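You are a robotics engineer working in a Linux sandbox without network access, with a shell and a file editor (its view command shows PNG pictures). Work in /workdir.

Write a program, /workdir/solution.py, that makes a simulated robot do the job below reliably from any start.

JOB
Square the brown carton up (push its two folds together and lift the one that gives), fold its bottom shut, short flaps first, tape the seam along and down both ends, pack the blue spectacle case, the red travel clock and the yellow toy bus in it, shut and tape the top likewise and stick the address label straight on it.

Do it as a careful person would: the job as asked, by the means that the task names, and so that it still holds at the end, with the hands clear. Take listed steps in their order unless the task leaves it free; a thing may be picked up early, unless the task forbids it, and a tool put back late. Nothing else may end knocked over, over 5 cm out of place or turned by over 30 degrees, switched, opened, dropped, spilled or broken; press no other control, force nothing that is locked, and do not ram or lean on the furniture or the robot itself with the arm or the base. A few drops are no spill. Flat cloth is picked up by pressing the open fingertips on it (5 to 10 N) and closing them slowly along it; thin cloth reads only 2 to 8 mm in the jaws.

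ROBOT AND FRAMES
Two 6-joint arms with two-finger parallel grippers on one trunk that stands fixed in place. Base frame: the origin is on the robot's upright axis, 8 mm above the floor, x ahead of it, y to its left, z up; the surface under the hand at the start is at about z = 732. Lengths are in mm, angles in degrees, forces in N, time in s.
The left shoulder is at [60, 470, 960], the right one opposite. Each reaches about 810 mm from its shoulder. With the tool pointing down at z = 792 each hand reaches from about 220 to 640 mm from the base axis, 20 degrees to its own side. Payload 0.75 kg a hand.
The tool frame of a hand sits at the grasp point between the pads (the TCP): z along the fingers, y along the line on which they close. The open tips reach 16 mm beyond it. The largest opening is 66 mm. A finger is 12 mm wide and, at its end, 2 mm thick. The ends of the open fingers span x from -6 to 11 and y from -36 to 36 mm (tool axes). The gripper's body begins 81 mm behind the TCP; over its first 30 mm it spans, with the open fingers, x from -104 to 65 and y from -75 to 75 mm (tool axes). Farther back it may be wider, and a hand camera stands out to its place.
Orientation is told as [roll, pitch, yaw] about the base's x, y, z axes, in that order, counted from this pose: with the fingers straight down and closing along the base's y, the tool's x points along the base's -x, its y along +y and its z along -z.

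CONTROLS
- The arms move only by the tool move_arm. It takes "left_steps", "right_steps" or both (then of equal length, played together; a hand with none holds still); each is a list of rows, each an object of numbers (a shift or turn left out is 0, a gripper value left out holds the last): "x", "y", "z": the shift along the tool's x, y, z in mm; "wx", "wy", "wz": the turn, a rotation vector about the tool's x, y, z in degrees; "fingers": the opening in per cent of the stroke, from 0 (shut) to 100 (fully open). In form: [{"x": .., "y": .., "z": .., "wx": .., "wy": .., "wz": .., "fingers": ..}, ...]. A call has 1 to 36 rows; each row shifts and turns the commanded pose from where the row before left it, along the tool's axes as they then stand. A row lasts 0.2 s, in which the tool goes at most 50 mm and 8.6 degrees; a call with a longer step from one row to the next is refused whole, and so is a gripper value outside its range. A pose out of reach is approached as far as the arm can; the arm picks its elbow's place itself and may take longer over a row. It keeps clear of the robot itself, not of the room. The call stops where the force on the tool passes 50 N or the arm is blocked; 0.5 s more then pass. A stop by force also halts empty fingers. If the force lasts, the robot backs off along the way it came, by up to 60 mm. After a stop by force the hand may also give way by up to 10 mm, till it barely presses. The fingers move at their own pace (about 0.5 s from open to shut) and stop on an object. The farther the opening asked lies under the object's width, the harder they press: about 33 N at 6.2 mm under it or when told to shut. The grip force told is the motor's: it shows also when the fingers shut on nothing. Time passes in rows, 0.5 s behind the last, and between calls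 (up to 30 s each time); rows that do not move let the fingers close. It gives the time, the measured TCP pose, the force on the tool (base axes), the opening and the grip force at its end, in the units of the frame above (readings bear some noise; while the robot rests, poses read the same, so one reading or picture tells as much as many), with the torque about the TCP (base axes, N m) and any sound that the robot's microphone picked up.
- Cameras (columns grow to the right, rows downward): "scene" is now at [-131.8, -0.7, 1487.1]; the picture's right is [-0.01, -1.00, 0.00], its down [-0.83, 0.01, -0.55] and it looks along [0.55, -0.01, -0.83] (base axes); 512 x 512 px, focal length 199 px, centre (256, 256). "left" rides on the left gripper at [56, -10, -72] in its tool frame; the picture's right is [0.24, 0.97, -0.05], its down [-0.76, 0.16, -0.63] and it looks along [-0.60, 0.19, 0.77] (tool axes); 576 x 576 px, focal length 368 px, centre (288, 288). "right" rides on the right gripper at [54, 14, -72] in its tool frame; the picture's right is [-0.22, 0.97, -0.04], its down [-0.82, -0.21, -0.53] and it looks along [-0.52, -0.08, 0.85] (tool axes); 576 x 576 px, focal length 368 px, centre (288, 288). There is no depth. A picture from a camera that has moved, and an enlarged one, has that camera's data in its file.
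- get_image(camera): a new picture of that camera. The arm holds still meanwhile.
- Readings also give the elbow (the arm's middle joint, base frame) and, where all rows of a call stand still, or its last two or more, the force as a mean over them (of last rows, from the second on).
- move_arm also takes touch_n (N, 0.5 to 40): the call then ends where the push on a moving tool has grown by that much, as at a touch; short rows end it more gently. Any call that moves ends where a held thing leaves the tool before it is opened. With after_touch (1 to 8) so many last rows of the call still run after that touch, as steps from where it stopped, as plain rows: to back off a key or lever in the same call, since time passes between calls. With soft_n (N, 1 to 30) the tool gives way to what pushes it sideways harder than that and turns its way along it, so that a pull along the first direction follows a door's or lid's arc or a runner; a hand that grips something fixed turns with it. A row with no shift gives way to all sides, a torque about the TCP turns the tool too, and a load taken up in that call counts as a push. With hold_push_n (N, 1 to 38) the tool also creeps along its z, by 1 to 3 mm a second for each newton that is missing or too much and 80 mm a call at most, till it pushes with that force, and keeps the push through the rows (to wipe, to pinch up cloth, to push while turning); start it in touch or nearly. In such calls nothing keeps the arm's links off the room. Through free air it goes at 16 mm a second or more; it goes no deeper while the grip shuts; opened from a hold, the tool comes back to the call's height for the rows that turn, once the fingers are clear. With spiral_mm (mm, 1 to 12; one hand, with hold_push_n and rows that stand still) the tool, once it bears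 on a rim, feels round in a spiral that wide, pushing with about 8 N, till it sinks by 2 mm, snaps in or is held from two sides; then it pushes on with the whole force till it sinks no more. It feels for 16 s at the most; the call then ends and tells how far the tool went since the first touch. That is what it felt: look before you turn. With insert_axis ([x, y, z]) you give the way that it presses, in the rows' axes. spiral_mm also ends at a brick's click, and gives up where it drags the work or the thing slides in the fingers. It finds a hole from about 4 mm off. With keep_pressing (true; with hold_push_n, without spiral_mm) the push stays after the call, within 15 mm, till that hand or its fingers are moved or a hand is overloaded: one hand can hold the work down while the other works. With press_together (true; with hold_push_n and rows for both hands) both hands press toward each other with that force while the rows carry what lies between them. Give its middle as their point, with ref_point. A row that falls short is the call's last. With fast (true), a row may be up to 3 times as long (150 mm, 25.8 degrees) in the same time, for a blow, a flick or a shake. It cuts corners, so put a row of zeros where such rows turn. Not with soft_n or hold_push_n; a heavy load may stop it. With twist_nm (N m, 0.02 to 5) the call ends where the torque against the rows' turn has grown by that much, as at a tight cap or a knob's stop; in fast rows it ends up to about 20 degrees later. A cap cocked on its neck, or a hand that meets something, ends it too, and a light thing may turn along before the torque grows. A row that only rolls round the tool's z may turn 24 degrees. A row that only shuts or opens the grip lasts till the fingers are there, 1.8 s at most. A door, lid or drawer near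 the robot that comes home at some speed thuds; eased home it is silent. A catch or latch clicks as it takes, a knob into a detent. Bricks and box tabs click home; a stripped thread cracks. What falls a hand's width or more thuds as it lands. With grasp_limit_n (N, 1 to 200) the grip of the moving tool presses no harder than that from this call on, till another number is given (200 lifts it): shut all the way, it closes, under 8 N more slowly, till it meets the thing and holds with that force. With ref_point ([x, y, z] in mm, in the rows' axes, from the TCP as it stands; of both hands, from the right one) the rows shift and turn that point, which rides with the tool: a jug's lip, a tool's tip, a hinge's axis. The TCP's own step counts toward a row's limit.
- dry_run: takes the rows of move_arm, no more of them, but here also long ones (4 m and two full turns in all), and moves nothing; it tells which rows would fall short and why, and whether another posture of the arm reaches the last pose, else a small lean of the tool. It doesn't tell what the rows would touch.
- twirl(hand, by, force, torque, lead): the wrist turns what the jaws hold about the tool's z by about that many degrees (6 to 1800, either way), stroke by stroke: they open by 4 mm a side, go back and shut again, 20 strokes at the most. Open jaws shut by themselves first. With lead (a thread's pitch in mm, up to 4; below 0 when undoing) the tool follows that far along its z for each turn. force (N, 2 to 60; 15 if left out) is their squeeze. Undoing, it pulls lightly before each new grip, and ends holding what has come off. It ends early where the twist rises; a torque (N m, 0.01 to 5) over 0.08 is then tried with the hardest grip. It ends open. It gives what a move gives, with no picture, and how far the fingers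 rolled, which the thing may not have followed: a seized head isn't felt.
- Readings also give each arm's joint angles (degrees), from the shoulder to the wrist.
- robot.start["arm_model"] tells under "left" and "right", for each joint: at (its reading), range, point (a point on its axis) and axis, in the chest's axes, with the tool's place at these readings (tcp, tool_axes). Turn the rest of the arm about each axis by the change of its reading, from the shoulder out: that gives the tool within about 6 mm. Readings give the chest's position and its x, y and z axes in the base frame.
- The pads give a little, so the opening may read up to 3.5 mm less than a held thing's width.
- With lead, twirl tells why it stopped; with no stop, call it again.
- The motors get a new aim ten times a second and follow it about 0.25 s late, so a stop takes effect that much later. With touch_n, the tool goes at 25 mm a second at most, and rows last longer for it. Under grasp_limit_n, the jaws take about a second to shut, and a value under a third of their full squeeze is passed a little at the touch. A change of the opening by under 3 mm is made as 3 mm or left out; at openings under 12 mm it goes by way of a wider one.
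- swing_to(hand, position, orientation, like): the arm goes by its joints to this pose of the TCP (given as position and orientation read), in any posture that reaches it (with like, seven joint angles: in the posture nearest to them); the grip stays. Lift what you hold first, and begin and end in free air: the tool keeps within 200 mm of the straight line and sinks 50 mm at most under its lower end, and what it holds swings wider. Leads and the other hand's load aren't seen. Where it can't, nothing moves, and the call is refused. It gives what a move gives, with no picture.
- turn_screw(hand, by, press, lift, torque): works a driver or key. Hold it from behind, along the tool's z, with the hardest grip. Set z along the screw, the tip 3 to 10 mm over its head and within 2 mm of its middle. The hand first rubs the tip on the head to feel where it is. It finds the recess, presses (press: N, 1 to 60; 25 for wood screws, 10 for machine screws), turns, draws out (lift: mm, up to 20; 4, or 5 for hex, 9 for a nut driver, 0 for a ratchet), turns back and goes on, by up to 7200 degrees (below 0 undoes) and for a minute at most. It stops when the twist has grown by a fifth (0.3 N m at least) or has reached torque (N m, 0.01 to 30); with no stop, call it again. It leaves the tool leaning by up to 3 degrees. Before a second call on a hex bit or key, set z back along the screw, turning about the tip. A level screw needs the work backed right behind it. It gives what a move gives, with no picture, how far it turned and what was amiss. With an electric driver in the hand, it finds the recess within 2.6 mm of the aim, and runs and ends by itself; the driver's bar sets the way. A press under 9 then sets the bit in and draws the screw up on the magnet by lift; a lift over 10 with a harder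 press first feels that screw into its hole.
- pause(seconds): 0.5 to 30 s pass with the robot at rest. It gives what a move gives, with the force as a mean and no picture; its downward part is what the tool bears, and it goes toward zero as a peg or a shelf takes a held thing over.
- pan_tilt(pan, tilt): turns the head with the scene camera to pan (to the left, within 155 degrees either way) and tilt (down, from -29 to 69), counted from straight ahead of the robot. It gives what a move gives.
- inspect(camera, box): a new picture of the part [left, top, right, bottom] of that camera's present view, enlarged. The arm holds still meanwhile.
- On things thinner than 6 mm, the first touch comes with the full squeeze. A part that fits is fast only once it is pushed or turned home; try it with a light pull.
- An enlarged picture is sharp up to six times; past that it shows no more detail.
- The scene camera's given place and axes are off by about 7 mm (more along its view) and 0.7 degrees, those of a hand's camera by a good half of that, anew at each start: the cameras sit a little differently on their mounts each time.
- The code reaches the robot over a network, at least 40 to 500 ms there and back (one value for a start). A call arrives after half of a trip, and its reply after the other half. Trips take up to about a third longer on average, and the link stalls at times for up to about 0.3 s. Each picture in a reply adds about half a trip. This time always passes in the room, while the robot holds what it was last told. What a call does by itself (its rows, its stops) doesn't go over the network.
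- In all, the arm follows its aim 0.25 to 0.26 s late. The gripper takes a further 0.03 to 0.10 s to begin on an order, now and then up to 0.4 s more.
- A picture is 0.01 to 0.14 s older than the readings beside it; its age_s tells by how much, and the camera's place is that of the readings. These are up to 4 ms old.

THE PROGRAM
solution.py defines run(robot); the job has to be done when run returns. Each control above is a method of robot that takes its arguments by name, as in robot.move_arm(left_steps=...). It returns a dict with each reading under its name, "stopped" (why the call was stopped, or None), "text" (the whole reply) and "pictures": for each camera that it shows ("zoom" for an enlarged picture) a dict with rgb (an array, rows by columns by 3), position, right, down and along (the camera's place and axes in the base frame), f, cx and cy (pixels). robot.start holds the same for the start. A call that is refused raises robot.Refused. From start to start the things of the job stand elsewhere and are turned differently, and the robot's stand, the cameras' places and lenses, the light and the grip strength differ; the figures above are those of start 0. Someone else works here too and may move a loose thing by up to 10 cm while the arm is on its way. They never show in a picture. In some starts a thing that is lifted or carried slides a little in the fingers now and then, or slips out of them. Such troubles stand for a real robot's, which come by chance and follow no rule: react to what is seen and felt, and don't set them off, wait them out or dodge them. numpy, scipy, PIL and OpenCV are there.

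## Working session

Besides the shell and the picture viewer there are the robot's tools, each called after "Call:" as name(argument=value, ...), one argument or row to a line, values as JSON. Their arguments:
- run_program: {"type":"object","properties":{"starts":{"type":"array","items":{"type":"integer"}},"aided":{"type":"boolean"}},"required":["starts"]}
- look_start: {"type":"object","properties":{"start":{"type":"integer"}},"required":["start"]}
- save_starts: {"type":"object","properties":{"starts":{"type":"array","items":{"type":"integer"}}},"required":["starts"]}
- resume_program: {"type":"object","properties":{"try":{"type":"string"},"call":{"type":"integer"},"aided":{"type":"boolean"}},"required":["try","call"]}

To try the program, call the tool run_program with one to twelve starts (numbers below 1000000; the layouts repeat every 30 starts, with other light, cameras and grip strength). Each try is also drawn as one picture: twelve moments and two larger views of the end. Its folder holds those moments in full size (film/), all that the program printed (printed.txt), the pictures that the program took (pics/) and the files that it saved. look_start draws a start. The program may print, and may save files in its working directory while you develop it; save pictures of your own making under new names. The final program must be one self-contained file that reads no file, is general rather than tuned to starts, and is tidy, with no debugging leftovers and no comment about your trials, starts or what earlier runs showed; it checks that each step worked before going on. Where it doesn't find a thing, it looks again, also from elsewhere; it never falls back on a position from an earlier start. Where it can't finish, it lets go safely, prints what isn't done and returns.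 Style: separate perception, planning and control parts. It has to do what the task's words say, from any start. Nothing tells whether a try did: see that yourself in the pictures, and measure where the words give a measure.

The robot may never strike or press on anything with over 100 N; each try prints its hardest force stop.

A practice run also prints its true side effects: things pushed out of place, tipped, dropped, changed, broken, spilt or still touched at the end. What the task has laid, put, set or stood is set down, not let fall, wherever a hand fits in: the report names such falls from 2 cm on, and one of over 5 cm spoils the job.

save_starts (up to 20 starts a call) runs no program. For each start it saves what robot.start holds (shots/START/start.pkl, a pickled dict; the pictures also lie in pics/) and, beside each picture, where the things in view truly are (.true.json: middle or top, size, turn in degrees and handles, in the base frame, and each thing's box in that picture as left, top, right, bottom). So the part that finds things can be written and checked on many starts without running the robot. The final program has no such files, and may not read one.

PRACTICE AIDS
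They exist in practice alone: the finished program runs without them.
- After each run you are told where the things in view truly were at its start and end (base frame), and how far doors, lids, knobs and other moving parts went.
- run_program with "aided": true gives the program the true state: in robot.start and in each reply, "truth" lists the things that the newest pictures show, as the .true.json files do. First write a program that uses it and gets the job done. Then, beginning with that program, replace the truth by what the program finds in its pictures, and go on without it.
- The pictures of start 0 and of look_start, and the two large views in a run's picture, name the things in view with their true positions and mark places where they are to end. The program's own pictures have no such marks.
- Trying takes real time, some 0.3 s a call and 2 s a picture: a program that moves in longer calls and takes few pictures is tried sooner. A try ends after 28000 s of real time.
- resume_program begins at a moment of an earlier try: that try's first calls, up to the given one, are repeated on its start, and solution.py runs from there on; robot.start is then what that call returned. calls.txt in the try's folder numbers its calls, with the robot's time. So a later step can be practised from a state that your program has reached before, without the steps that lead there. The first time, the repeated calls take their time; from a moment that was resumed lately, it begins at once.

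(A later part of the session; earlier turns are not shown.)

```bash
cd /workdir; sed -i "s|runs/13\[26\]_start\*'|runs/'+sys.argv[1]|" tmp/tp.py; python3 tmp/tp.py '139_*'; bash dev/s.sh 139_start167 | grep -E "hold_down|sunk|press_r|tape \[|carton q" | cut -c1-120; python3 build.py :
```

```text
139_start167
    (350, -161) -31->-31 d=2,1 sunk 12 v 9 7 4 -3 0 | -7 -3 24 v 9 8 1 v 2
  carton q=0.30 len=2411 [349,-162,873] yaw -31.6 corner 86.7 [46,90,51,91]
#193 hold_down L [350,-76,930] sf[1,-3,-3] F[-2,0,14] w65
#195 press_roller R [533,-169,1053] sf[6,-7,1] F[3,-3,-6] w22
sunk 12 [10,-6,-2]
#197 press_roller R [535,-168,1054] sf[5,-6,-1] F[4,-3,-6] w23
sunk 9 [8,-5,-2]
#198 press_roller R [533,-168,1055] sf[5,-5,-1] F[2,-4,-6] w24
sunk 7.2 [14,-9,-3]
#199 press_roller R [533,-169,1082] sf[2,-3,1] F[1,-4,-6] w25
sunk 3.7 [17,-11,-4]
#200 press_roller R [472,-135,1111] sf[-3,4,1] F[3,0,5] w22
sunk -2.7 [17,-11,-5]
#201 press_roller R [431,-109,1111] sf[-3,4,4] F[2,1,4] w22
sunk -0 [17,-11,-5]
#204 hold_down L [390,-48,927] sf[9,-2,-1] F[2,-1,32] w0
#205 press_roller R [353,-61,1117] sf[-4,4,-3] F[2,1,6] w22
sunk -6.6 [18,-11,-6]
#206 press_roller R [269,-9,1107] sf[-4,4,1] F[0,-2,5] w22
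sunk -3.3 [18,-12,-4]
#207 press_roller R [205,38,1024] sf[-22,8,-2] F[-2,2,-2] w22
sunk 24.5 [-3,1,-11]
#209 press_roller R [199,40,1026] sf[-8,4,-2] F[-5,4,-3] w25
sunk 9.3 [-8,5,-6]
#210 press_roller R [201,38,1027] sf[-9,4,-2] F[-7,5,-3] w27
sunk 8.5 [-15,9,-13]
#211 press_roller R [197,39,1002] sf[-2,2,-3] F[-8,4,-2] w28
sunk 1.3 [-16,9,-14]
#213 press_roller R [198,39,1001] sf[-2,2,-2] F[-8,5,-2] w28
sunk 2.1 [-17,10,-16]
  carton q=0.41 len=1274 [351,-161,873] yaw -31.5 corner 89 [90,90,90,90]
tape [111,142,167]
tape [179,190,199]
  carton q=0.41 len=1272 [351,-161,873] yaw -31.5 corner 88.8 [90,90,90,90]
  carton q=0.42 len=912 [351,-161,873] yaw -31.3 corner 88.8 [90,90,90,90]
  carton q=0.33 len=2870 [396,-91,754] yaw -43 corner 90.9 [-5,0,4,-2]
  carton q=0.34 len=2658 [396,-91,754] yaw -43 corner 90.9 [-5,0,4,-2]
  carton q=0.29 len=3472 [331,-168,806] yaw -42.2 corner 89.5 [-1,2,3,-1]
```

Call:
run_program(
  starts=[200,201,205,207,208,209,181,191,194,197,199,189],
  aided=true,
)

```text
start 200: the program ran to its end; ended at 335 s after 135 calls; force stops 0; side effects: none; picture: runs/140_start200/film.png
truly, at the start (base frame, mm): brown carton middle [463.0, -174.0, 749.0], turned -72.0 degrees; blue spectacle case middle [442.0, 22.0, 764.0], turned -80.0 degrees; brown carton inside top [421.0, -189.0, 821.0], turned -72.0 degrees; red travel clock middle [424.0, 174.0, 759.0], turned -30.0 degrees; yellow toy bus middle [630.0, 321.0, 766.0], turned -26.0 degrees; address label middle [596.0, 77.0, 822.0], turned -83.0 degrees; brown carton left bottom flap middle [374.0, -167.0, 755.0], turned to 0.0 degrees (shut 90.0, open 0.0); brown carton front bottom flap middle [381.0, -201.0, 749.0], turned to 0.0 degrees (shut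 90.0, open 0.0); brown carton back bottom flap middle [425.0, -334.0, 757.0], turned to 0.0 degrees (shut 90.0, open 0.0); brown carton left wall middle [452.0, -141.0, 755.0], turned to 2.0 degrees (shut 90.0, open 0.0); brown carton back wall middle [507.0, -307.0, 757.0], turned to 178.0 degrees (shut 90.0, open 0.0); brown carton left top flap middle [530.0, -115.0, 755.0], turned to 0.0 degrees (shut 90.0, open 0.0); brown carton front top flap middle [545.0, -147.0, 749.0], turned to 0.0 degrees (shut 90.0, open 0.0); brown carton back top flap middle [589.0, -280.0, 757.0], turned to 0.0 degrees (shut 90.0, open 0.0); label feeder middle [621.0, 81.0, 784.0], turned -83.0 degrees
truly, at the end (base frame, mm): brown carton middle [386.0, -181.0, 868.0], turned -38.0 degrees; blue spectacle case middle [386.0, 302.0, 764.0], turned -103.0 degrees; brown carton inside top [430.0, -125.0, 913.0], turned -38.0 degrees; red travel clock middle [424.0, 174.0, 759.0], turned -30.0 degrees; yellow toy bus middle [630.0, 321.0, 766.0], turned -26.0 degrees; address label middle [596.0, 77.0, 822.0], turned -83.0 degrees; brown carton front bottom flap middle [386.0, -180.0, 955.0], turned to 1.2 degrees (shut 90.0, open 0.0)
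truly, parts that move: brown carton left bottom flap turns from 90 (shut) to 0 (open) degrees: 0 at the start, 0 to 9.7 on the way, 1.4 at the end; brown carton front bottom flap turns from 90 (shut) to 0 (open) degrees: 0 at the start, 0 to 1.3 on the way, 1.2 at the end; brown carton back bottom flap turns from 90 (shut) to 0 (open) degrees: 0 at the start, -16.5 to 0 on the way, -2 at the end; brown carton left wall turns from 90 (shut) to 0 (open) degrees: 2 at the start, 2 to 135 on the way, 88.3 at the end; brown carton back wall turns from 90 (shut) to 0 (open) degrees: 178 at the start, 45 to 178 on the way, 91.7 at the end; brown carton left top flap turns from 90 (shut) to 0 (open) degrees: 0 at the start, 0 to 0 on the way, 0 at the end; brown carton front top flap turns from 90 (shut) to 0 (open) degrees: 0 at the start, 0 to 3.3 on the way, 1.3 at the end; brown carton back top flap turns from 90 (shut) to 0 (open) degrees: 0 at the start, 0 to 1.7 on the way, 1.7 at the end
FAILED shut_bottom #135 Cramped('there is no room for the hands')

start 201: the program ran to its end; ended at 1474 s after 572 calls; force stops 0; side effects: none; picture: runs/140_start201/film.png
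truly, at the start (base frame, mm): brown carton middle [355.0, -214.0, 750.0], turned -102.0 degrees; blue spectacle case middle [334.0, 213.0, 767.0], turned 177.0 degrees; brown carton inside top [311.0, -204.0, 821.0], turned -102.0 degrees; red travel clock middle [407.0, 109.0, 762.0], turned 96.0 degrees; yellow toy bus middle [313.0, -32.0, 770.0], turned -117.0 degrees; address label middle [508.0, -73.0, 823.0], turned -108.0 degrees; brown carton back top flap middle [409.0, -369.0, 759.0], turned to 0.0 degrees (shut 90.0, open 0.0); brown carton back wall middle [325.0, -350.0, 759.0], turned to 178.0 degrees (shut 90.0, open 0.0); brown carton front top flap middle [439.0, -232.0, 750.0], turned to 0.0 degrees (shut 90.0, open 0.0); brown carton left top flap middle [443.0, -197.0, 756.0], turned to 0.0 degrees (shut 90.0, open 0.0); parcel leaflet middle [586.0, -498.0, 881.0], turned -103.0 degrees; brown carton left wall middle [362.0, -179.0, 756.0], turned to 2.0 degrees (shut 90.0, open 0.0); brown carton back bottom flap middle [241.0, -332.0, 759.0], turned to 0.0 degrees (shut 90.0, open 0.0); label feeder middle [533.0, -81.0, 785.0], turned -108.0 degrees; brown carton front bottom flap middle [270.0, -195.0, 750.0], turned to 0.0 degrees (shut 90.0, open 0.0); brown carton left bottom flap middle [282.0, -162.0, 756.0], turned to 0.0 degrees (shut 90.0, open 0.0)
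truly, at the end (base frame, mm): brown carton middle [398.0, -90.0, 800.0], turned -50.0 degrees; blue spectacle case middle [385.0, -144.0, 774.0], turned 129.0 degrees; brown carton inside top [343.0, -136.0, 756.0], turned -50.0 degrees; red travel clock middle [356.0, -154.0, 810.0], turned -144.0 degrees; yellow toy bus middle [331.0, -172.0, 775.0], turned -51.0 degrees; address label middle [356.0, -124.0, 853.0], turned -140.0 degrees; red tape gun middle [265.0, -593.0, 777.0], turned 14.0 degrees; parcel leaflet middle [586.0, -498.0, 881.0], turned -103.0 degrees
truly, parts that move: brown carton back top flap turns from 90 (shut) to 0 (open) degrees: 0 at the start, -68.5 to 90.3 on the way, 90.2 at the end; brown carton back wall turns from 90 (shut) to 0 (open) degrees: 178 at the start, 45 to 178 on the way, 92.5 at the end; brown carton front top flap turns from 90 (shut) to 0 (open) degrees: 0 at the start, -76.9 to 90.4 on the way, 90.3 at the end; brown carton left top flap turns from 90 (shut) to 0 (open) degrees: 0 at the start, 0 to 167 on the way, 89.9 at the end; brown carton left wall turns from 90 (shut) to 0 (open) degrees: 2 at the start, 2 to 135 on the way, 87.5 at the end; brown carton back bottom flap turns from 90 (shut) to 0 (open) degrees: 0 at the start, -6.8 to 90.4 on the way, 90 at the end; brown carton front bottom flap turns from 90 (shut) to 0 (open) degrees: 0 at the start, 0 to 90.4 on the way, 90 at the end; brown carton left bottom flap turns from 90 (shut) to 0 (open) degrees: 0 at the start, 0 to 163.6 on the way, 89.7 at the end
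Once more, since the tape gun had to be laid ready.
Once more, since the tape gun was not at its place.
Once more, since the tape gun had to be laid ready.
Once more, since the roller has left its way.
Once more, since the tape gun was not at its place.

start 205: the program ran to its end; ended at 1411 s after 515 calls; force stops 0; side effects: none; picture: runs/140_start205/film.png
truly, at the start (base frame, mm): brown carton middle [322.0, -161.0, 738.0], turned -101.0 degrees; blue spectacle case middle [492.0, 220.0, 756.0], turned -95.0 degrees; brown carton inside top [279.0, -152.0, 810.0], turned -101.0 degrees; red travel clock middle [372.0, 12.0, 749.0], turned -44.0 degrees; yellow toy bus middle [353.0, 178.0, 757.0], turned -118.0 degrees; address label middle [516.0, 12.0, 812.0], turned -97.0 degrees; brown carton back top flap middle [379.0, -316.0, 747.0], turned to 0.0 degrees (shut 90.0, open 0.0); brown carton front top flap middle [407.0, -178.0, 738.0], turned to 0.0 degrees (shut 90.0, open 0.0); brown carton left top flap middle [410.0, -143.0, 745.0], turned to 0.0 degrees (shut 90.0, open 0.0); brown carton back wall middle [295.0, -298.0, 747.0], turned to 178.0 degrees (shut 90.0, open 0.0); brown carton left wall middle [329.0, -127.0, 745.0], turned to 2.0 degrees (shut 90.0, open 0.0); brown carton back bottom flap middle [210.0, -281.0, 747.0], turned to 0.0 degrees (shut 90.0, open 0.0); brown carton front bottom flap middle [238.0, -144.0, 738.0], turned to 0.0 degrees (shut 90.0, open 0.0); brown carton left bottom flap middle [249.0, -110.0, 745.0], turned to 0.0 degrees (shut 90.0, open 0.0); parcel leaflet middle [685.0, -345.0, 869.0], turned -104.0 degrees; label feeder middle [542.0, 9.0, 774.0], turned -97.0 degrees
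truly, at the end (base frame, mm): brown carton middle [444.0, -39.0, 789.0], turned -48.0 degrees; blue spectacle case middle [432.0, -96.0, 763.0], turned 133.0 degrees; red travel clock middle [390.0, -96.0, 795.0], turned -49.0 degrees; yellow toy bus middle [373.0, -120.0, 763.0], turned -48.0 degrees; address label middle [401.0, -73.0, 842.0], turned -138.0 degrees; red tape gun middle [351.0, -571.0, 765.0], turned -44.0 degrees
truly, parts that move: brown carton back top flap turns from 90 (shut) to 0 (open) degrees: 0 at the start, -69.6 to 90 on the way, 90 at the end; brown carton front top flap turns from 90 (shut) to 0 (open) degrees: 0 at the start, -71.5 to 90.4 on the way, 90.1 at the end; brown carton left top flap turns from 90 (shut) to 0 (open) degrees: 0 at the start, 0 to 164 on the way, 89.8 at the end; brown carton back wall turns from 90 (shut) to 0 (open) degrees: 178 at the start, 45 to 178 on the way, 92.4 at the end; brown carton left wall turns from 90 (shut) to 0 (open) degrees: 2 at the start, 2 to 135 on the way, 87.6 at the end; brown carton back bottom flap turns from 90 (shut) to 0 (open) degrees: 0 at the start, -16.1 to 90.4 on the way, 90 at the end; brown carton front bottom flap turns from 90 (shut) to 0 (open) degrees: 0 at the start, -6 to 90.4 on the way, 90 at the end; brown carton left bottom flap turns from 90 (shut) to 0 (open) degrees: 0 at the start, 0 to 160.6 on the way, 89.7 at the end
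Once more, since the tape gun is not where it was.
Once more, since the tape gun was not at its place.

start 207: the program ran to its end; ended at 1418 s after 522 calls; force stops 0; side effects: none; picture: runs/140_start207/film.png
truly, at the start (base frame, mm): brown carton middle [387.0, -181.0, 738.0], turned -86.0 degrees; blue spectacle case middle [361.0, 254.0, 756.0], turned -29.0 degrees; brown carton inside top [342.0, -184.0, 810.0], turned -86.0 degrees; red travel clock middle [587.0, 147.0, 750.0], turned 139.0 degrees; yellow toy bus middle [356.0, -12.0, 757.0], turned -134.0 degrees; address label middle [557.0, -7.0, 812.0], turned -92.0 degrees; brown carton back wall middle [397.0, -320.0, 747.0], turned to 178.0 degrees (shut 90.0, open 0.0); brown carton back top flap middle [483.0, -314.0, 747.0], turned to 0.0 degrees (shut 90.0, open 0.0); brown carton back bottom flap middle [311.0, -327.0, 747.0], turned to 0.0 degrees (shut 90.0, open 0.0); brown carton front top flap middle [473.0, -175.0, 738.0], turned to 0.0 degrees (shut 90.0, open 0.0); brown carton left wall middle [384.0, -146.0, 745.0], turned to 2.0 degrees (shut 90.0, open 0.0); brown carton left top flap middle [466.0, -140.0, 745.0], turned to 0.0 degrees (shut 90.0, open 0.0); brown carton front bottom flap middle [300.0, -187.0, 738.0], turned to 0.0 degrees (shut 90.0, open 0.0); parcel leaflet middle [681.0, -349.0, 869.0], turned -103.0 degrees; brown carton left bottom flap middle [302.0, -152.0, 745.0], turned to 0.0 degrees (shut 90.0, open 0.0); red tape gun middle [328.0, -568.0, 766.0], turned 49.0 degrees
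truly, at the end (base frame, mm): brown carton middle [431.0, -33.0, 789.0], turned -41.0 degrees; blue spectacle case middle [440.0, -75.0, 763.0], turned 139.0 degrees; brown carton inside top [385.0, -87.0, 744.0], turned -41.0 degrees; red travel clock middle [392.0, -89.0, 767.0], turned 141.0 degrees; yellow toy bus middle [361.0, -130.0, 762.0], turned -39.0 degrees; address label middle [396.0, -70.0, 842.0], turned -130.0 degrees; red tape gun middle [334.0, -562.0, 766.0], turned 46.0 degrees
truly, parts that move: brown carton back wall turns from 90 (shut) to 0 (open) degrees: 178 at the start, 45 to 178 on the way, 92 at the end; brown carton back top flap turns from 90 (shut) to 0 (open) degrees: 0 at the start, -69.2 to 90.3 on the way, 90 at the end; brown carton back bottom flap turns from 90 (shut) to 0 (open) degrees: 0 at the start, -17.8 to 90.4 on the way, 90 at the end; brown carton front top flap turns from 90 (shut) to 0 (open) degrees: 0 at the start, -77.7 to 90.4 on the way, 90.2 at the end; brown carton left wall turns from 90 (shut) to 0 (open) degrees: 2 at the start, 2 to 135 on the way, 88 at the end; brown carton left top flap turns from 90 (shut) to 0 (open) degrees: 0 at the start, 0 to 166.1 on the way, 90.7 at the end; brown carton front bottom flap turns from 90 (shut) to 0 (open) degrees: 0 at the start, 0 to 90.3 on the way, 90 at the end; brown carton left bottom flap turns from 90 (shut) to 0 (open) degrees: 0 at the start, 0 to 162 on the way, 89.7 at the end
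Once more, since the spectacle case had to be laid ready.

start 208: the program ran to its end; ended at 642 s after 272 calls; force stops 0; side effects: none; picture: runs/140_start208/film.png
truly, at the start (base frame, mm): brown carton middle [480.0, -118.0, 732.0], turned -96.0 degrees; blue spectacle case middle [431.0, 268.0, 749.0], turned -93.0 degrees; brown carton inside top [435.0, -113.0, 804.0], turned -96.0 degrees; red travel clock middle [306.0, 226.0, 743.0], turned 143.0 degrees; yellow toy bus middle [331.0, 117.0, 751.0], turned -132.0 degrees; address label middle [561.0, 87.0, 805.0], turned -78.0 degrees; brown carton left bottom flap middle [402.0, -74.0, 738.0], turned to 0.0 degrees (shut 90.0, open 0.0); brown carton front bottom flap middle [394.0, -109.0, 732.0], turned to 0.0 degrees (shut 90.0, open 0.0); brown carton left wall middle [484.0, -84.0, 738.0], turned to 2.0 degrees (shut 90.0, open 0.0); brown carton back bottom flap middle [378.0, -248.0, 741.0], turned to 0.0 degrees (shut 90.0, open 0.0); brown carton back wall middle [464.0, -257.0, 741.0], turned to 178.0 degrees (shut 90.0, open 0.0); brown carton left top flap middle [566.0, -93.0, 738.0], turned to 0.0 degrees (shut 90.0, open 0.0); brown carton front top flap middle [565.0, -128.0, 732.0], turned to 0.0 degrees (shut 90.0, open 0.0); brown carton back top flap middle [550.0, -267.0, 741.0], turned to 0.0 degrees (shut 90.0, open 0.0); label feeder middle [587.0, 92.0, 768.0], turned -78.0 degrees
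truly, at the end (base frame, mm): brown carton middle [346.0, -148.0, 852.0], turned -29.0 degrees; blue spectacle case middle [431.0, 268.0, 749.0], turned -93.0 degrees; brown carton inside top [380.0, -85.0, 896.0], turned -29.0 degrees; red travel clock middle [306.0, 226.0, 743.0], turned 143.0 degrees; yellow toy bus middle [331.0, 117.0, 751.0], turned -132.0 degrees; address label middle [561.0, 87.0, 805.0], turned -78.0 degrees
truly, parts that move: brown carton left bottom flap turns from 90 (shut) to 0 (open) degrees: 0 at the start, 0 to 165.2 on the way, 89.7 at the end; brown carton front bottom flap turns from 90 (shut) to 0 (open) degrees: 0 at the start, 0 to 90.4 on the way, 46.3 at the end; brown carton left wall turns from 90 (shut) to 0 (open) degrees: 2 at the start, 2 to 135 on the way, 87.3 at the end; brown carton back bottom flap turns from 90 (shut) to 0 (open) degrees: 0 at the start, -16.7 to 90.5 on the way, 49 at the end; brown carton back wall turns from 90 (shut) to 0 (open) degrees: 178 at the start, 45 to 178 on the way, 92.7 at the end; brown carton left top flap turns from 90 (shut) to 0 (open) degrees: 0 at the start, 0 to 0 on the way, 0 at the end; brown carton front top flap turns from 90 (shut) to 0 (open) degrees: 0 at the start, -0.8 to 1.9 on the way, 0.8 at the end; brown carton back top flap turns from 90 (shut) to 0 (open) degrees: 0 at the start, 0 to 1.8 on the way, 0.4 at the end
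Once more, since the right hand has missed or lost what it was to hold.
Once more, since the tape gun had to be turned over.
Once more, since the tape gun had to be turned over.
Once more, since the tape gun had to be turned over.
FAILED tape_bottom #272 Trouble('the tape gun is out of reach')

start 209: the program ran to its end; ended at 1554 s after 615 calls; force stops 0; side effects: none; picture: runs/140_start209/film.png
truly, at the start (base frame, mm): brown carton middle [493.0, -97.0, 750.0], turned -91.0 degrees; blue spectacle case middle [300.0, 330.0, 767.0], turned -109.0 degrees; brown carton inside top [448.0, -97.0, 821.0], turned -91.0 degrees; red travel clock middle [663.0, 160.0, 760.0], turned -93.0 degrees; yellow toy bus middle [334.0, 182.0, 767.0], turned -160.0 degrees; address label middle [498.0, 134.0, 823.0], turned -90.0 degrees; brown carton front bottom flap middle [407.0, -96.0, 750.0], turned to 0.0 degrees (shut 90.0, open 0.0); brown carton left bottom flap middle [411.0, -61.0, 756.0], turned to 0.0 degrees (shut 90.0, open 0.0); brown carton back bottom flap middle [405.0, -236.0, 758.0], turned to 0.0 degrees (shut 90.0, open 0.0); brown carton left wall middle [493.0, -62.0, 756.0], turned to 2.0 degrees (shut 90.0, open 0.0); brown carton back wall middle [491.0, -237.0, 758.0], turned to 178.0 degrees (shut 90.0, open 0.0); brown carton left top flap middle [576.0, -63.0, 756.0], turned to 0.0 degrees (shut 90.0, open 0.0); brown carton front top flap middle [579.0, -98.0, 750.0], turned to 0.0 degrees (shut 90.0, open 0.0); brown carton back top flap middle [578.0, -238.0, 758.0], turned to 0.0 degrees (shut 90.0, open 0.0); label feeder middle [523.0, 134.0, 785.0], turned -90.0 degrees; red tape gun middle [515.0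, -452.0, 777.0], turned 31.0 degrees
truly, at the end (base frame, mm): brown carton middle [414.0, -48.0, 800.0], turned -40.0 degrees; address label middle [382.0, -90.0, 853.0], turned -130.0 degrees
truly, parts that move: brown carton front bottom flap turns from 90 (shut) to 0 (open) degrees: 0 at the start, 0 to 90.4 on the way, 90 at the end; brown carton left bottom flap turns from 90 (shut) to 0 (open) degrees: 0 at the start, 0 to 157.6 on the way, 89.7 at the end; brown carton back bottom flap turns from 90 (shut) to 0 (open) degrees: 0 at the start, -17.2 to 90.4 on the way, 90 at the end; brown carton left wall turns from 90 (shut) to 0 (open) degrees: 2 at the start, 2 to 135 on the way, 87.3 at the end; brown carton back wall turns from 90 (shut) to 0 (open) degrees: 178 at the start, 45 to 178 on the way, 92.7 at the end; brown carton left top flap turns from 90 (shut) to 0 (open) degrees: 0 at the start, 0 to 166.5 on the way, 89.9 at the end; brown carton front top flap turns from 90 (shut) to 0 (open) degrees: 0 at the start, -76.2 to 90.3 on the way, 90 at the end; brown carton back top flap turns from 90 (shut) to 0 (open) degrees: 0 at the start, -69.5 to 90 on the way, 89.9 at the end
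Once more, since the carton does not stay square.
Once more, since the carton does not stay square.
Once more, since the travel clock had to be pulled nearer.
Once more, since the long flaps do not stay in.
Once more, since the right hand has missed or lost what it was to hold.

start 181: the program ran to its end; ended at 1440 s after 590 calls; force stops 0; side effects: none; picture: runs/140_start181/film.png
truly, at the start (base frame, mm): blue spectacle case middle [379.0, 180.0, 756.0], turned -50.0 degrees; brown carton inside top [316.0, -294.0, 812.0], turned -58.0 degrees; red travel clock middle [481.0, 92.0, 751.0], turned -58.0 degrees; yellow toy bus middle [360.0, -28.0, 757.0], turned -12.0 degrees; address label middle [475.0, -39.0, 814.0], turned -88.0 degrees; label feeder middle [501.0, -38.0, 776.0], turned -88.0 degrees; brown carton back wall middle [428.0, -389.0, 749.0], turned to 178.0 degrees (shut 90.0, open 0.0); brown carton back bottom flap middle [355.0, -435.0, 749.0], turned to 0.0 degrees (shut 90.0, open 0.0); brown carton back top flap middle [501.0, -344.0, 749.0], turned to 0.0 degrees (shut 90.0, open 0.0); red tape gun middle [395.0, -605.0, 767.0], turned 20.0 degrees; brown carton front bottom flap middle [281.0, -317.0, 740.0], turned to 0.0 degrees (shut 90.0, open 0.0); brown carton left wall middle [335.0, -241.0, 747.0], turned to 2.0 degrees (shut 90.0, open 0.0); brown carton front top flap middle [427.0, -225.0, 740.0], turned to 0.0 degrees (shut 90.0, open 0.0); parcel leaflet middle [701.0, -335.0, 871.0], turned -93.0 degrees; brown carton left bottom flap middle [265.0, -285.0, 747.0], turned to 0.0 degrees (shut 90.0, open 0.0); brown carton left top flap middle [405.0, -197.0, 747.0], turned to 0.0 degrees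 (shut 90.0, open 0.0)
truly, at the end (base frame, mm): brown carton middle [398.0, -98.0, 791.0], turned -39.0 degrees; blue spectacle case middle [399.0, -145.0, 763.0], turned -46.0 degrees; brown carton inside top [352.0, -153.0, 746.0], turned -39.0 degrees; red travel clock middle [367.0, -169.0, 793.0], turned -42.0 degrees; yellow toy bus middle [350.0, -189.0, 762.0], turned -39.0 degrees; address label middle [364.0, -137.0, 844.0], turned -130.0 degrees; red tape gun middle [397.0, -607.0, 767.0], turned 16.0 degrees
truly, parts that move: brown carton back wall turns from 90 (shut) to 0 (open) degrees: 178 at the start, 45 to 178 on the way, 92.6 at the end; brown carton back bottom flap turns from 90 (shut) to 0 (open) degrees: 0 at the start, -21.1 to 90.6 on the way, 90 at the end; brown carton back top flap turns from 90 (shut) to 0 (open) degrees: 0 at the start, -66.7 to 90.3 on the way, 90 at the end; brown carton front bottom flap turns from 90 (shut) to 0 (open) degrees: 0 at the start, 0 to 90.5 on the way, 90 at the end; brown carton left wall turns from 90 (shut) to 0 (open) degrees: 2 at the start, 2 to 135 on the way, 87.4 at the end; brown carton front top flap turns from 90 (shut) to 0 (open) degrees: 0 at the start, -76.8 to 90.3 on the way, 90.2 at the end; brown carton left bottom flap turns from 90 (shut) to 0 (open) degrees: 0 at the start, 0 to 164.1 on the way, 89.7 at the end; brown carton left top flap turns from 90 (shut) to 0 (open) degrees: 0 at the start, 0 to 165.9 on the way, 90 at the end
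Once more, since the spectacle case had to be laid ready.
Once more, since the tape gun was not at its place.

start 191: the program ran to its end; ended at 1717 s after 647 calls; force stops 0; side effects: none; picture: runs/140_start191/film.png
truly, at the start (base frame, mm): blue spectacle case middle [360.0, 38.0, 749.0], turned -116.0 degrees; brown carton inside top [264.0, -326.0, 804.0], turned -103.0 degrees; red travel clock middle [484.0, 68.0, 744.0], turned 122.0 degrees; yellow toy bus middle [398.0, -114.0, 750.0], turned 6.0 degrees; address label middle [559.0, -119.0, 806.0], turned -128.0 degrees; brown carton back top flap middle [360.0, -492.0, 741.0], turned to 0.0 degrees (shut 90.0, open 0.0); brown carton back wall middle [275.0, -473.0, 741.0], turned to 178.0 degrees (shut 90.0, open 0.0); brown carton front top flap middle [391.0, -356.0, 732.0], turned to 0.0 degrees (shut 90.0, open 0.0); brown carton back bottom flap middle [191.0, -453.0, 741.0], turned to 0.0 degrees (shut 90.0, open 0.0); brown carton left top flap middle [396.0, -321.0, 739.0], turned to 0.0 degrees (shut 90.0, open 0.0); brown carton left wall middle [315.0, -302.0, 739.0], turned to 2.0 degrees (shut 90.0, open 0.0); brown carton left bottom flap middle [235.0, -283.0, 739.0], turned to 0.0 degrees (shut 90.0, open 0.0); red tape gun middle [381.0, -772.0, 759.0], turned 2.0 degrees
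truly, at the end (base frame, mm): brown carton middle [392.0, -73.0, 783.0], turned -43.0 degrees; address label middle [355.0, -110.0, 836.0], turned -133.0 degrees
truly, parts that move: brown carton back top flap turns from 90 (shut) to 0 (open) degrees: 0 at the start, -67.5 to 90.3 on the way, 90.2 at the end; brown carton back wall turns from 90 (shut) to 0 (open) degrees: 178 at the start, 45 to 178 on the way, 91.7 at the end; brown carton front top flap turns from 90 (shut) to 0 (open) degrees: 0 at the start, -76.4 to 90.3 on the way, 90.3 at the end; brown carton back bottom flap turns from 90 (shut) to 0 (open) degrees: 0 at the start, -16.3 to 90.5 on the way, 90 at the end; brown carton left top flap turns from 90 (shut) to 0 (open) degrees: 0 at the start, 0 to 166.1 on the way, 90 at the end; brown carton left wall turns from 90 (shut) to 0 (open) degrees: 2 at the start, 2 to 135 on the way, 88.3 at the end; brown carton left bottom flap turns from 90 (shut) to 0 (open) degrees: 0 at the start, 0 to 159.5 on the way, 89.7 at the end; brown carton front bottom flap turns from 90 (shut) to 0 (open) degrees: 0 at the start, -0.1 to 90.5 on the way, 90 at the end
Once more, since the toy bus had to be pulled nearer.
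Once more, since the toy bus had to be pulled nearer.
Once more, since the toy bus had to be pulled nearer.
Once more, since the toy bus had to be pulled nearer.
Once more, since a short flap did not go in.
Once more, since the right hand has missed or lost what it was to hold.

start 194: the program ran to its end; ended at 1279 s after 474 calls; force stops 0; side effects: none; picture: runs/140_start194/film.png
truly, at the start (base frame, mm): brown carton middle [376.0, -65.0, 737.0], turned -77.0 degrees; blue spectacle case middle [428.0, 314.0, 752.0], turned 45.0 degrees; brown carton inside top [333.0, -75.0, 809.0], turned -77.0 degrees; red travel clock middle [516.0, 237.0, 749.0], turned -53.0 degrees; yellow toy bus middle [358.0, 113.0, 755.0], turned -154.0 degrees; address label middle [542.0, 90.0, 810.0], turned -83.0 degrees; brown carton left bottom flap middle [288.0, -49.0, 743.0], turned to 0.0 degrees (shut 90.0, open 0.0); brown carton front bottom flap middle [292.0, -84.0, 737.0], turned to 0.0 degrees (shut 90.0, open 0.0); brown carton left wall middle [369.0, -31.0, 743.0], turned to 2.0 degrees (shut 90.0, open 0.0); label feeder middle [568.0, 93.0, 773.0], turned -83.0 degrees; brown carton back bottom flap middle [323.0, -221.0, 746.0], turned to 0.0 degrees (shut 90.0, open 0.0); brown carton left top flap middle [449.0, -13.0, 743.0], turned to 0.0 degrees (shut 90.0, open 0.0); brown carton back wall middle [407.0, -202.0, 746.0], turned to 178.0 degrees (shut 90.0, open 0.0); brown carton front top flap middle [461.0, -46.0, 737.0], turned to 0.0 degrees (shut 90.0, open 0.0); brown carton back top flap middle [491.0, -183.0, 746.0], turned to 0.0 degrees (shut 90.0, open 0.0)
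truly, at the end (base frame, mm): brown carton middle [451.0, -29.0, 788.0], turned -46.0 degrees; blue spectacle case middle [436.0, -77.0, 759.0], turned -46.0 degrees; red travel clock middle [405.0, -93.0, 792.0], turned -46.0 degrees; yellow toy bus middle [376.0, -104.0, 760.0], turned -44.0 degrees; address label middle [414.0, -66.0, 840.0], turned -136.0 degrees
truly, parts that move: brown carton left bottom flap turns from 90 (shut) to 0 (open) degrees: 0 at the start, 0 to 165.7 on the way, 89.7 at the end; brown carton front bottom flap turns from 90 (shut) to 0 (open) degrees: 0 at the start, 0 to 90.4 on the way, 90 at the end; brown carton left wall turns from 90 (shut) to 0 (open) degrees: 2 at the start, 2 to 135 on the way, 88.8 at the end; brown carton back bottom flap turns from 90 (shut) to 0 (open) degrees: 0 at the start, -16.2 to 90.4 on the way, 90 at the end; brown carton left top flap turns from 90 (shut) to 0 (open) degrees: 0 at the start, 0 to 166.9 on the way, 90 at the end; brown carton back wall turns from 90 (shut) to 0 (open) degrees: 178 at the start, 45 to 178 on the way, 91.2 at the end; brown carton front top flap turns from 90 (shut) to 0 (open) degrees: 0 at the start, -69.8 to 90.3 on the way, 90.3 at the end; brown carton back top flap turns from 90 (shut) to 0 (open) degrees: 0 at the start, -70.9 to 90.3 on the way, 90.2 at the end

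start 197: the program ran to its end; ended at 1366 s after 516 calls; force stops 0; side effects: none; picture: runs/140_start197/film.png
truly, at the start (base frame, mm): brown carton middle [393.0, -90.0, 751.0], turned -99.0 degrees; blue spectacle case middle [341.0, 110.0, 768.0], turned -87.0 degrees; brown carton inside top [349.0, -83.0, 823.0], turned -99.0 degrees; red travel clock middle [490.0, 281.0, 763.0], turned -161.0 degrees; yellow toy bus middle [320.0, 336.0, 768.0], turned -118.0 degrees; address label middle [551.0, 56.0, 824.0], turned -58.0 degrees; brown carton left bottom flap middle [316.0, -43.0, 757.0], turned to 0.0 degrees (shut 90.0, open 0.0); brown carton front bottom flap middle [307.0, -77.0, 751.0], turned to 0.0 degrees (shut 90.0, open 0.0); brown carton left wall middle [398.0, -55.0, 757.0], turned to 2.0 degrees (shut 90.0, open 0.0); brown carton back bottom flap middle [287.0, -215.0, 760.0], turned to 0.0 degrees (shut 90.0, open 0.0); brown carton back wall middle [372.0, -228.0, 760.0], turned to 178.0 degrees (shut 90.0, open 0.0); brown carton left top flap middle [479.0, -67.0, 757.0], turned to 0.0 degrees (shut 90.0, open 0.0); brown carton front top flap middle [478.0, -102.0, 751.0], turned to 0.0 degrees (shut 90.0, open 0.0); brown carton back top flap middle [457.0, -241.0, 760.0], turned to 0.0 degrees (shut 90.0, open 0.0); label feeder middle [573.0, 69.0, 787.0], turned -58.0 degrees; red tape gun middle [420.0, -486.0, 778.0], turned 45.0 degrees
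truly, at the end (base frame, mm): brown carton middle [346.0, -191.0, 802.0], turned 139.0 degrees; blue spectacle case middle [426.0, -136.0, 775.0], turned -40.0 degrees; red travel clock middle [391.0, -146.0, 807.0], turned 138.0 degrees; yellow toy bus middle [366.0, -165.0, 771.0], turned -40.0 degrees; address label middle [403.0, -115.0, 854.0], turned -132.0 degrees; red tape gun middle [426.0, -481.0, 778.0], turned 42.0 degrees
truly, parts that move: brown carton left bottom flap turns from 90 (shut) to 0 (open) degrees: 0 at the start, 0 to 162.2 on the way, 89.7 at the end; brown carton front bottom flap turns from 90 (shut) to 0 (open) degrees: 0 at the start, 0 to 90.4 on the way, 90 at the end; brown carton left wall turns from 90 (shut) to 0 (open) degrees: 2 at the start, 2 to 135 on the way, 87.8 at the end; brown carton back bottom flap turns from 90 (shut) to 0 (open) degrees: 0 at the start, -17.2 to 90.4 on the way, 90 at the end; brown carton back wall turns from 90 (shut) to 0 (open) degrees: 178 at the start, 45 to 178 on the way, 92.2 at the end; brown carton left top flap turns from 90 (shut) to 0 (open) degrees: 0 at the start, -1 to 109.6 on the way, 89.8 at the end; brown carton front top flap turns from 90 (shut) to 0 (open) degrees: 0 at the start, -65.9 to 90.3 on the way, 90.1 at the end; brown carton back top flap turns from 90 (shut) to 0 (open) degrees: 0 at the start, -73.8 to 90.4 on the way, 90.2 at the end
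Once more, since a thing is not where it was.

start 199: the program ran to its end; ended at 1472 s after 552 calls; force stops 0; side effects: none; picture: runs/140_start199/film.png
truly, at the start (base frame, mm): brown carton middle [449.0, -111.0, 748.0], turned -78.0 degrees; blue spectacle case middle [367.0, 166.0, 765.0], turned 22.0 degrees; brown carton inside top [406.0, -120.0, 820.0], turned -78.0 degrees; red travel clock middle [464.0, 278.0, 760.0], turned 83.0 degrees; yellow toy bus middle [402.0, 73.0, 768.0], turned -54.0 degrees; address label middle [536.0, 114.0, 822.0], turned -85.0 degrees; label feeder middle [562.0, 117.0, 784.0], turned -85.0 degrees; brown carton left bottom flap middle [361.0, -94.0, 755.0], turned to 0.0 degrees (shut 90.0, open 0.0); brown carton front bottom flap middle [365.0, -129.0, 748.0], turned to 0.0 degrees (shut 90.0, open 0.0); brown carton back bottom flap middle [395.0, -266.0, 757.0], turned to 0.0 degrees (shut 90.0, open 0.0); brown carton left wall middle [442.0, -77.0, 755.0], turned to 2.0 degrees (shut 90.0, open 0.0); brown carton back wall middle [479.0, -248.0, 757.0], turned to 178.0 degrees (shut 90.0, open 0.0); brown carton left top flap middle [522.0, -59.0, 755.0], turned to 0.0 degrees (shut 90.0, open 0.0); brown carton front top flap middle [533.0, -92.0, 748.0], turned to 0.0 degrees (shut 90.0, open 0.0); brown carton back top flap middle [564.0, -229.0, 757.0], turned to 0.0 degrees (shut 90.0, open 0.0); red tape gun middle [508.0, -487.0, 776.0], turned 33.0 degrees
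truly, at the end (base frame, mm): brown carton middle [414.0, -37.0, 799.0], turned -47.0 degrees; blue spectacle case middle [405.0, -93.0, 772.0], turned -45.0 degrees; red travel clock middle [346.0, -83.0, 804.0], turned -45.0 degrees; yellow toy bus middle [344.0, -123.0, 773.0], turned -49.0 degrees; address label middle [375.0, -75.0, 852.0], turned -136.0 degrees; red tape gun middle [503.0, -488.0, 776.0], turned 32.0 degrees
truly, parts that move: brown carton left bottom flap turns from 90 (shut) to 0 (open) degrees: 0 at the start, 0 to 161.8 on the way, 89.7 at the end; brown carton front bottom flap turns from 90 (shut) to 0 (open) degrees: 0 at the start, 0 to 90.3 on the way, 90 at the end; brown carton back bottom flap turns from 90 (shut) to 0 (open) degrees: 0 at the start, -14.5 to 90.4 on the way, 90 at the end; brown carton left wall turns from 90 (shut) to 0 (open) degrees: 2 at the start, 2 to 135 on the way, 87.7 at the end; brown carton back wall turns from 90 (shut) to 0 (open) degrees: 178 at the start, 45 to 178 on the way, 92.3 at the end; brown carton left top flap turns from 90 (shut) to 0 (open) degrees: 0 at the start, 0 to 167.1 on the way, 91.3 at the end; brown carton front top flap turns from 90 (shut) to 0 (open) degrees: 0 at the start, -78.8 to 90.4 on the way, 90.3 at the end; brown carton back top flap turns from 90 (shut) to 0 (open) degrees: 0 at the start, -68.2 to 90.3 on the way, 90.1 at the end
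Once more, since the long flaps do not stay in.
Once more, since the right hand has missed or lost what it was to hold.
Once more, since the right hand has missed or lost what it was to hold.
Once more, since the tape gun was not at its place.

start 189: the program ran to its end; ended at 1563 s after 618 calls; force stops 0; side effects: none; picture: runs/140_start189/film.png
truly, at the start (base frame, mm): blue spectacle case middle [614.0, 78.0, 766.0], turned -123.0 degrees; brown carton inside top [293.0, -297.0, 821.0], turned -81.0 degrees; red travel clock middle [352.0, -25.0, 761.0], turned -89.0 degrees; yellow toy bus middle [421.0, -69.0, 768.0], turned -115.0 degrees; address label middle [549.0, -136.0, 823.0], turned -74.0 degrees; brown carton back wall middle [360.0, -427.0, 758.0], turned to 178.0 degrees (shut 90.0, open 0.0); brown carton back top flap middle [445.0, -413.0, 758.0], turned to 0.0 degrees (shut 90.0, open 0.0); label feeder middle [574.0, -129.0, 785.0], turned -74.0 degrees; brown carton front top flap middle [423.0, -275.0, 749.0], turned to 0.0 degrees (shut 90.0, open 0.0); brown carton left wall middle [332.0, -255.0, 756.0], turned to 2.0 degrees (shut 90.0, open 0.0); brown carton left top flap middle [413.0, -241.0, 756.0], turned to 0.0 degrees (shut 90.0, open 0.0); brown carton back bottom flap middle [275.0, -442.0, 758.0], turned to 0.0 degrees (shut 90.0, open 0.0); brown carton front bottom flap middle [252.0, -303.0, 749.0], turned to 0.0 degrees (shut 90.0, open 0.0); brown carton left bottom flap middle [250.0, -268.0, 756.0], turned to 0.0 degrees (shut 90.0, open 0.0); parcel leaflet middle [696.0, -523.0, 880.0], turned -108.0 degrees
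truly, at the end (base frame, mm): brown carton middle [377.0, -183.0, 800.0], turned -44.0 degrees; blue spectacle case middle [370.0, -236.0, 773.0], turned 130.0 degrees; red travel clock middle [332.0, -250.0, 807.0], turned -135.0 degrees; yellow toy bus middle [313.0, -270.0, 773.0], turned -43.0 degrees; address label middle [345.0, -218.0, 853.0], turned -134.0 degrees; brown carton back top flap middle [308.0, -265.0, 851.0], turned to 90.2 degrees (shut 90.0, open 0.0); red tape gun middle [311.0, -705.0, 777.0], turned 46.0 degrees; brown carton right top flap middle [380.0, -287.0, 847.0], turned to 89.9 degrees (shut 90.0, open 0.0); brown carton back wall middle [283.0, -291.0, 800.0], turned to 92.8 degrees (shut 90.0, open 0.0); brown carton right wall middle [407.0, -311.0, 800.0], turned to 87.2 degrees (shut 90.0, open 0.0); brown carton front top flap middle [353.0, -209.0, 851.0], turned to 90.2 degrees (shut 90.0, open 0.0); brown carton left top flap middle [280.0, -187.0, 846.0], turned to 90.5 degrees (shut 90.0, open 0.0)
truly, parts that move: brown carton back wall turns from 90 (shut) to 0 (open) degrees: 178 at the start, 45 to 178 on the way, 92.8 at the end; brown carton back top flap turns from 90 (shut) to 0 (open) degrees: 0 at the start, -69.8 to 90.4 on the way, 90.2 at the end; brown carton front top flap turns from 90 (shut) to 0 (open) degrees: 0 at the start, -71.9 to 90.3 on the way, 90.2 at the end; brown carton left wall turns from 90 (shut) to 0 (open) degrees: 2 at the start, 2 to 135 on the way, 87.2 at the end; brown carton left top flap turns from 90 (shut) to 0 (open) degrees: 0 at the start, -0.1 to 167.9 on the way, 90.5 at the end; brown carton back bottom flap turns from 90 (shut) to 0 (open) degrees: 0 at the start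, -16.5 to 90.6 on the way, 90 at the end; brown carton front bottom flap turns from 90 (shut) to 0 (open) degrees: 0 at the start, -0.7 to 90.6 on the way, 90 at the end; brown carton left bottom flap turns from 90 (shut) to 0 (open) degrees: 0 at the start, -0.1 to 169.3 on the way, 89.7 at the end
Once more, since a fold has slipped off the fingertips.
Once more, since the spectacle case had to be pulled nearer.
```

```bash
cd /workdir; cp -r src tmp/src_ctx16a; bash dev/s.sh 140_start200 square_up | grep -v "^fits\|^there\|sinks_to\|set_down" | cut -c1-130 | tail -42; echo; bash dev/s.sh 140_start208 shut_bottom | grep -v "^there\|sinks_to\|set_down\|release" | cut -c1-130| sed 's/np.float64//g'
```

```text
## 140_start200
== square_up done #91 t=199
#94 t=214 view [445,-202,749] -65 0
  carton q=0.30 len=3705 [447,-200,750] yaw -64.9 corner 81.5 [0,0,0,0]
site [425,-130,-39] case
#95 t=214 view look<look_for [445,-202,749] -65 0
found spectacle case ([379,82,766],-78,np.float64(1.26))
#97 t=233 view is_gone<straddle [445,-202,749] -65 0
#100 grasp L [380,80,758] sf[-1,2,2] F[0,-1,4] w51
#101 pick_up L [379,80,810] sf[0,2,0] F[-1,0,-4] w51
#106 release L [384,301,759] sf[-4,-1,0] F[0,0,3] w51
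#107 release L [384,301,757] sf[-4,-1,2] F[1,0,0] w66
#108 withdraw L [382,301,817] sf[-2,-1,2] F[0,0,-2] w66
#110 t=254 view look<look_for [445,-202,749] -65 0
found spectacle case ([384,302,766],-102,np.float64(1.29))
site [425,-130,-39]
#112 t=265 view [445,-202,749] -65 0
  carton q=0.28 len=2626 [447,-200,750] yaw -64.9 corner 81.5 [0,0,0,0]
#113 carry_by_flap R [384,-252,897] sf[2,1,2] F[-1,-2,1] w50
#114 grasp R [386,-252,900] sf[0,1,-1] F[-1,-1,5] w4
#115 carry_by_flap R [386,-251,1024] sf[1,0,1] F[0,0,-2] w2
#120 release R [478,-82,963] sf[-1,1,-7] F[3,4,2] w2
#121 release R [479,-81,963] sf[-1,0,-7] F[1,1,0] w40
#122 withdraw R [476,-80,1017] sf[2,-1,-1] F[0,0,0] w40
#124 t=294 view  [377,-169,868] -40 90
  carton q=0.28 len=3583 [381,-166,869] yaw -39.5 corner 77 [0,0,-1,0]
== stand_up done #124 t=294
#127 t=314 view [377,-169,868] -40 90
  carton q=0.25 len=2204 [380,-166,869] yaw -39.5 corner 77 [0,0,-1,0]
#128 push_through L [300,-66,904] sf[-1,1,0] F[0,0,1] w0 R [573,-178,902] sf[3,-1,1] F[0,0,2] w0
#129 push_through L [315,-75,903] sf[4,3,0] F[-3,6,0] w0 R [556,-174,905] sf[-1,3,-2] F[5,2,0] w0
#130 push_through L [321,-77,904] sf[3,3,0] F[-5,6,0] w0 R [552,-172,905] sf[-1,3,-1] F[6,1,1] w0
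#131 push_through L [324,-79,904] sf[3,3,0] F[-5,7,0] w0 R [548,-171,905] sf[-1,4,-1] F[6,0,0] w0
#132 bend_flaps L [294,-63,992] sf[-1,1,2] F[-1,4,-1] w0 R [580,-183,991] sf[1,1,3] F[-4,-2,0] w0
#135 t=334 view  [386,-181,868] -38 90
  carton q=0.29 len=3667 [389,-178,869] yaw -37.9 corner 87.5 [1,-3,-1,2]
<run_path>.Cramped: there is no room for the hands

PRINT FAILED shut_bottom #135 Cramped('there is no room for the hands')

## 140_start208
== shut_bottom done #189 t=479
#190 t=479 view look<look_for  [346,-148,852] -29 90
fits [(1.2),None,None,None]
found tape gun ([611,-511,758],17,(1.2))
#192 t=493 view is_gone<straddle  [346,-148,852] -29 90
#195 grasp R [588,-541,747] sf[-3,-1,1] F[-2,-1,4] w22
#196 take_gun R [587,-540,798] sf[-3,-1,1] F[3,-1,-6] w22
#197 !! move_arm stopped in row 22 (right hand): the held thing left the tool; the commanded pose is now the measured one ['heard:
PRINT Once more,since the right hand has missed or lost what it was to hold.
#202 t=515 view look<look_for  [346,-148,852] -29 90
fits [None,None,(1.07),None]
found tape gun ([772,-440,809],155,(1.07))
#203 t=515 view look<look_for  [346,-148,852] -29 90
fits [None,None,(1.21),None]
found tape gun ([772,-447,809],150,(1.21))
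#204 t=515 view look<look_for  [346,-148,852] -29 90
fits [None,None,(1.07),None]
found tape gun ([770,-448,809],150,(1.07))
#206 drag R [732,-423,839] sf[-2,-2,-9] F[-1,0,6] w0
#207 advance R [733,-422,839] sf[-3,-3,-9] F[0,0,9] w0
#208 advance R [722,-417,839] sf[-2,-8,-9] F[5,1,5] w0
#209 advance R [713,-417,839] sf[-2,-8,-9] F[4,3,6] w0
#210 advance R [704,-422,839] sf[-2,-3,-10] F[4,2,10] w0
#211 advance R [694,-425,838] sf[-1,0,-9] F[2,1,8] w0
#212 advance R [686,-428,836] sf[-1,2,-7] F[2,1,8] w0
#213 advance R [677,-432,834] sf[-2,7,-5] F[2,-1,8] w0
#214 advance R [665,-419,831] sf[1,-6,-2] F[1,0,7] w0
#215 advance R [654,-416,826] sf[3,-9,2] F[0,1,6] w0
#216 advance R [643,-431,815] sf[6,6,13] F[2,0,0] w0
#217 advance R [634,-430,810] sf[6,5,17] F[4,0,-1] w0
#218 advance R [626,-424,811] sf[4,-1,15] F[2,0,-2] w0
#219 advance R [618,-424,812] sf[3,-2,13] F[3,-1,-1] w0
#220 advance R [610,-423,812] sf[2,-2,12] F[2,0,-1] w0
#221 advance R [603,-424,813] sf[0,-1,10] F[2,0,-1] w0
#222 advance R [595,-422,813] sf[-1,-3,9] F[3,0,-2] w0
#223 advance R [586,-422,812] sf[-1,-3,8] F[2,0,-1] w0
#224 advance R [577,-421,812] sf[-1,-4,7] F[3,0,-1] w0
#225 advance R [569,-421,812] sf[-2,-4,6] F[3,0,0] w0
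#226 advance R [560,-422,812] sf[-2,-3,6] F[2,0,-1] w0
#227 advance R [551,-423,813] sf[-2,-2,5] F[2,0,-2] w0
#228 advance R [543,-424,813] sf[-4,-2,5] F[2,1,-1] w0
#229 advance R [542,-424,814] sf[-3,-1,4] F[2,0,0] w0
#230 advance R [542,-424,814] sf[-3,-1,4] F[2,-1,-1] w0
#231 drag R [542,-424,843] sf[0,0,-1] F[-1,-1,-1] w0
PRINT Once more,since the tape gun had to be turned over.
#233 t=560 view look<look_for  [346,-148,852] -29 90
fits [None,None,None,None]
found tape gun None
#234 t=560 view look<look_for  [346,-148,852] -29 90
fits [None,None,(0.93),(0.94)]
found tape gun ([810,-452,786],164,(0.94))
#235 t=560 view look<look_for  [346,-148,852] -29 90
fits [None,None,None,None]
found tape gun None
#237 find_gun R [772,-482,881] sf[-1,0,-4] F[-1,0,0] w0
PRINT Once more,since the tape gun had to be turned over.
#239 t=587 view look<look_for  [346,-148,852] -29 90
fits [None,None,(1.07),None]
found tape gun ([774,-429,809],174,(1.07))
#240 t=587 view look<look_for  [346,-148,852] -29 90
fits [None,None,(1.15),None]
found tape gun ([774,-429,809],174,(1.15))
#241 t=587 view look<look_for  [346,-148,852] -29 90
fits [None,None,(1.02),None]
found tape gun ([774,-429,809],174,(1.02))
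#243 drag R [730,-421,839] sf[-2,-3,-9] F[-2,0,7] w0
#244 advance R [730,-421,839] sf[-3,-3,-8] F[-3,-1,12] w0
#245 advance R [721,-420,839] sf[-2,-4,-8] F[5,0,4] w0
#246 advance R [712,-419,838] sf[-2,-5,-8] F[4,1,5] w0
#247 advance R [701,-418,836] sf[-1,-6,-6] F[2,2,7] w0
#248 advance R [692,-418,833] sf[-1,-6,-4] F[4,2,6] w0
#249 advance R [682,-419,831] sf[1,-5,-2] F[2,1,7] w0
#250 advance R [673,-421,828] sf[1,-3,0] F[1,2,8] w0
#251 advance R [659,-435,812] sf[6,10,17] F[4,0,0] w0
#252 advance R [650,-428,809] sf[6,4,18] F[4,1,0] w0
#253 advance R [642,-421,811] sf[5,-3,15] F[4,0,-1] w0
#254 advance R [635,-422,812] sf[2,-3,13] F[4,1,-1] w0
#255 advance R [627,-421,813] sf[1,-3,11] F[3,0,-1] w0
#256 advance R [619,-420,813] sf[0,-4,10] F[4,1,-1] w0
#257 advance R [611,-420,813] sf[0,-4,9] F[4,0,-1] w0
#258 advance R [603,-421,812] sf[-1,-3,8] F[3,0,-1] w0
#259 advance R [594,-421,812] sf[-2,-4,7] F[3,1,-2] w0
#260 advance R [585,-421,811] sf[-2,-3,7] F[3,1,-1] w0
#261 advance R [576,-421,813] sf[-2,-3,6] F[3,0,-1] w0
#262 advance R [568,-421,813] sf[-2,-3,5] F[2,1,-1] w0
#263 advance R [559,-421,813] sf[-3,-3,5] F[3,0,-1] w0
#264 advance R [549,-421,814] sf[-3,-3,5] F[3,0,-1] w0
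#265 advance R [541,-422,814] sf[-3,-2,4] F[2,0,-1] w0
#266 advance R [541,-422,814] sf[-3,-2,4] F[1,1,-2] w0
#267 advance R [541,-422,814] sf[-3,-2,5] F[2,0,-1] w0
#268 drag R [540,-422,842] sf[0,0,0] F[0,0,-2] w0
PRINT Once more,since the tape gun had to be turned over.
#270 t=634 view look<look_for  [346,-148,852] -29 90
fits [None,None,None,None]
found tape gun None
#271 t=634 view look<look_for  [346,-148,852] -29 90
fits [None,None,(1.11),None]
found tape gun ([803,-428,809],179,(1.11))
#272 t=634 view look<look_for  [346,-148,852] -29 90
fits [None,None,(1.04),None]
found tape gun ([804,-427,809],-180,(1.04))
<run_path>.Trouble: the tape gun is out of reach

PRINT FAILED tape_bottom #272 Trouble('the tape gun is out of reach')
```

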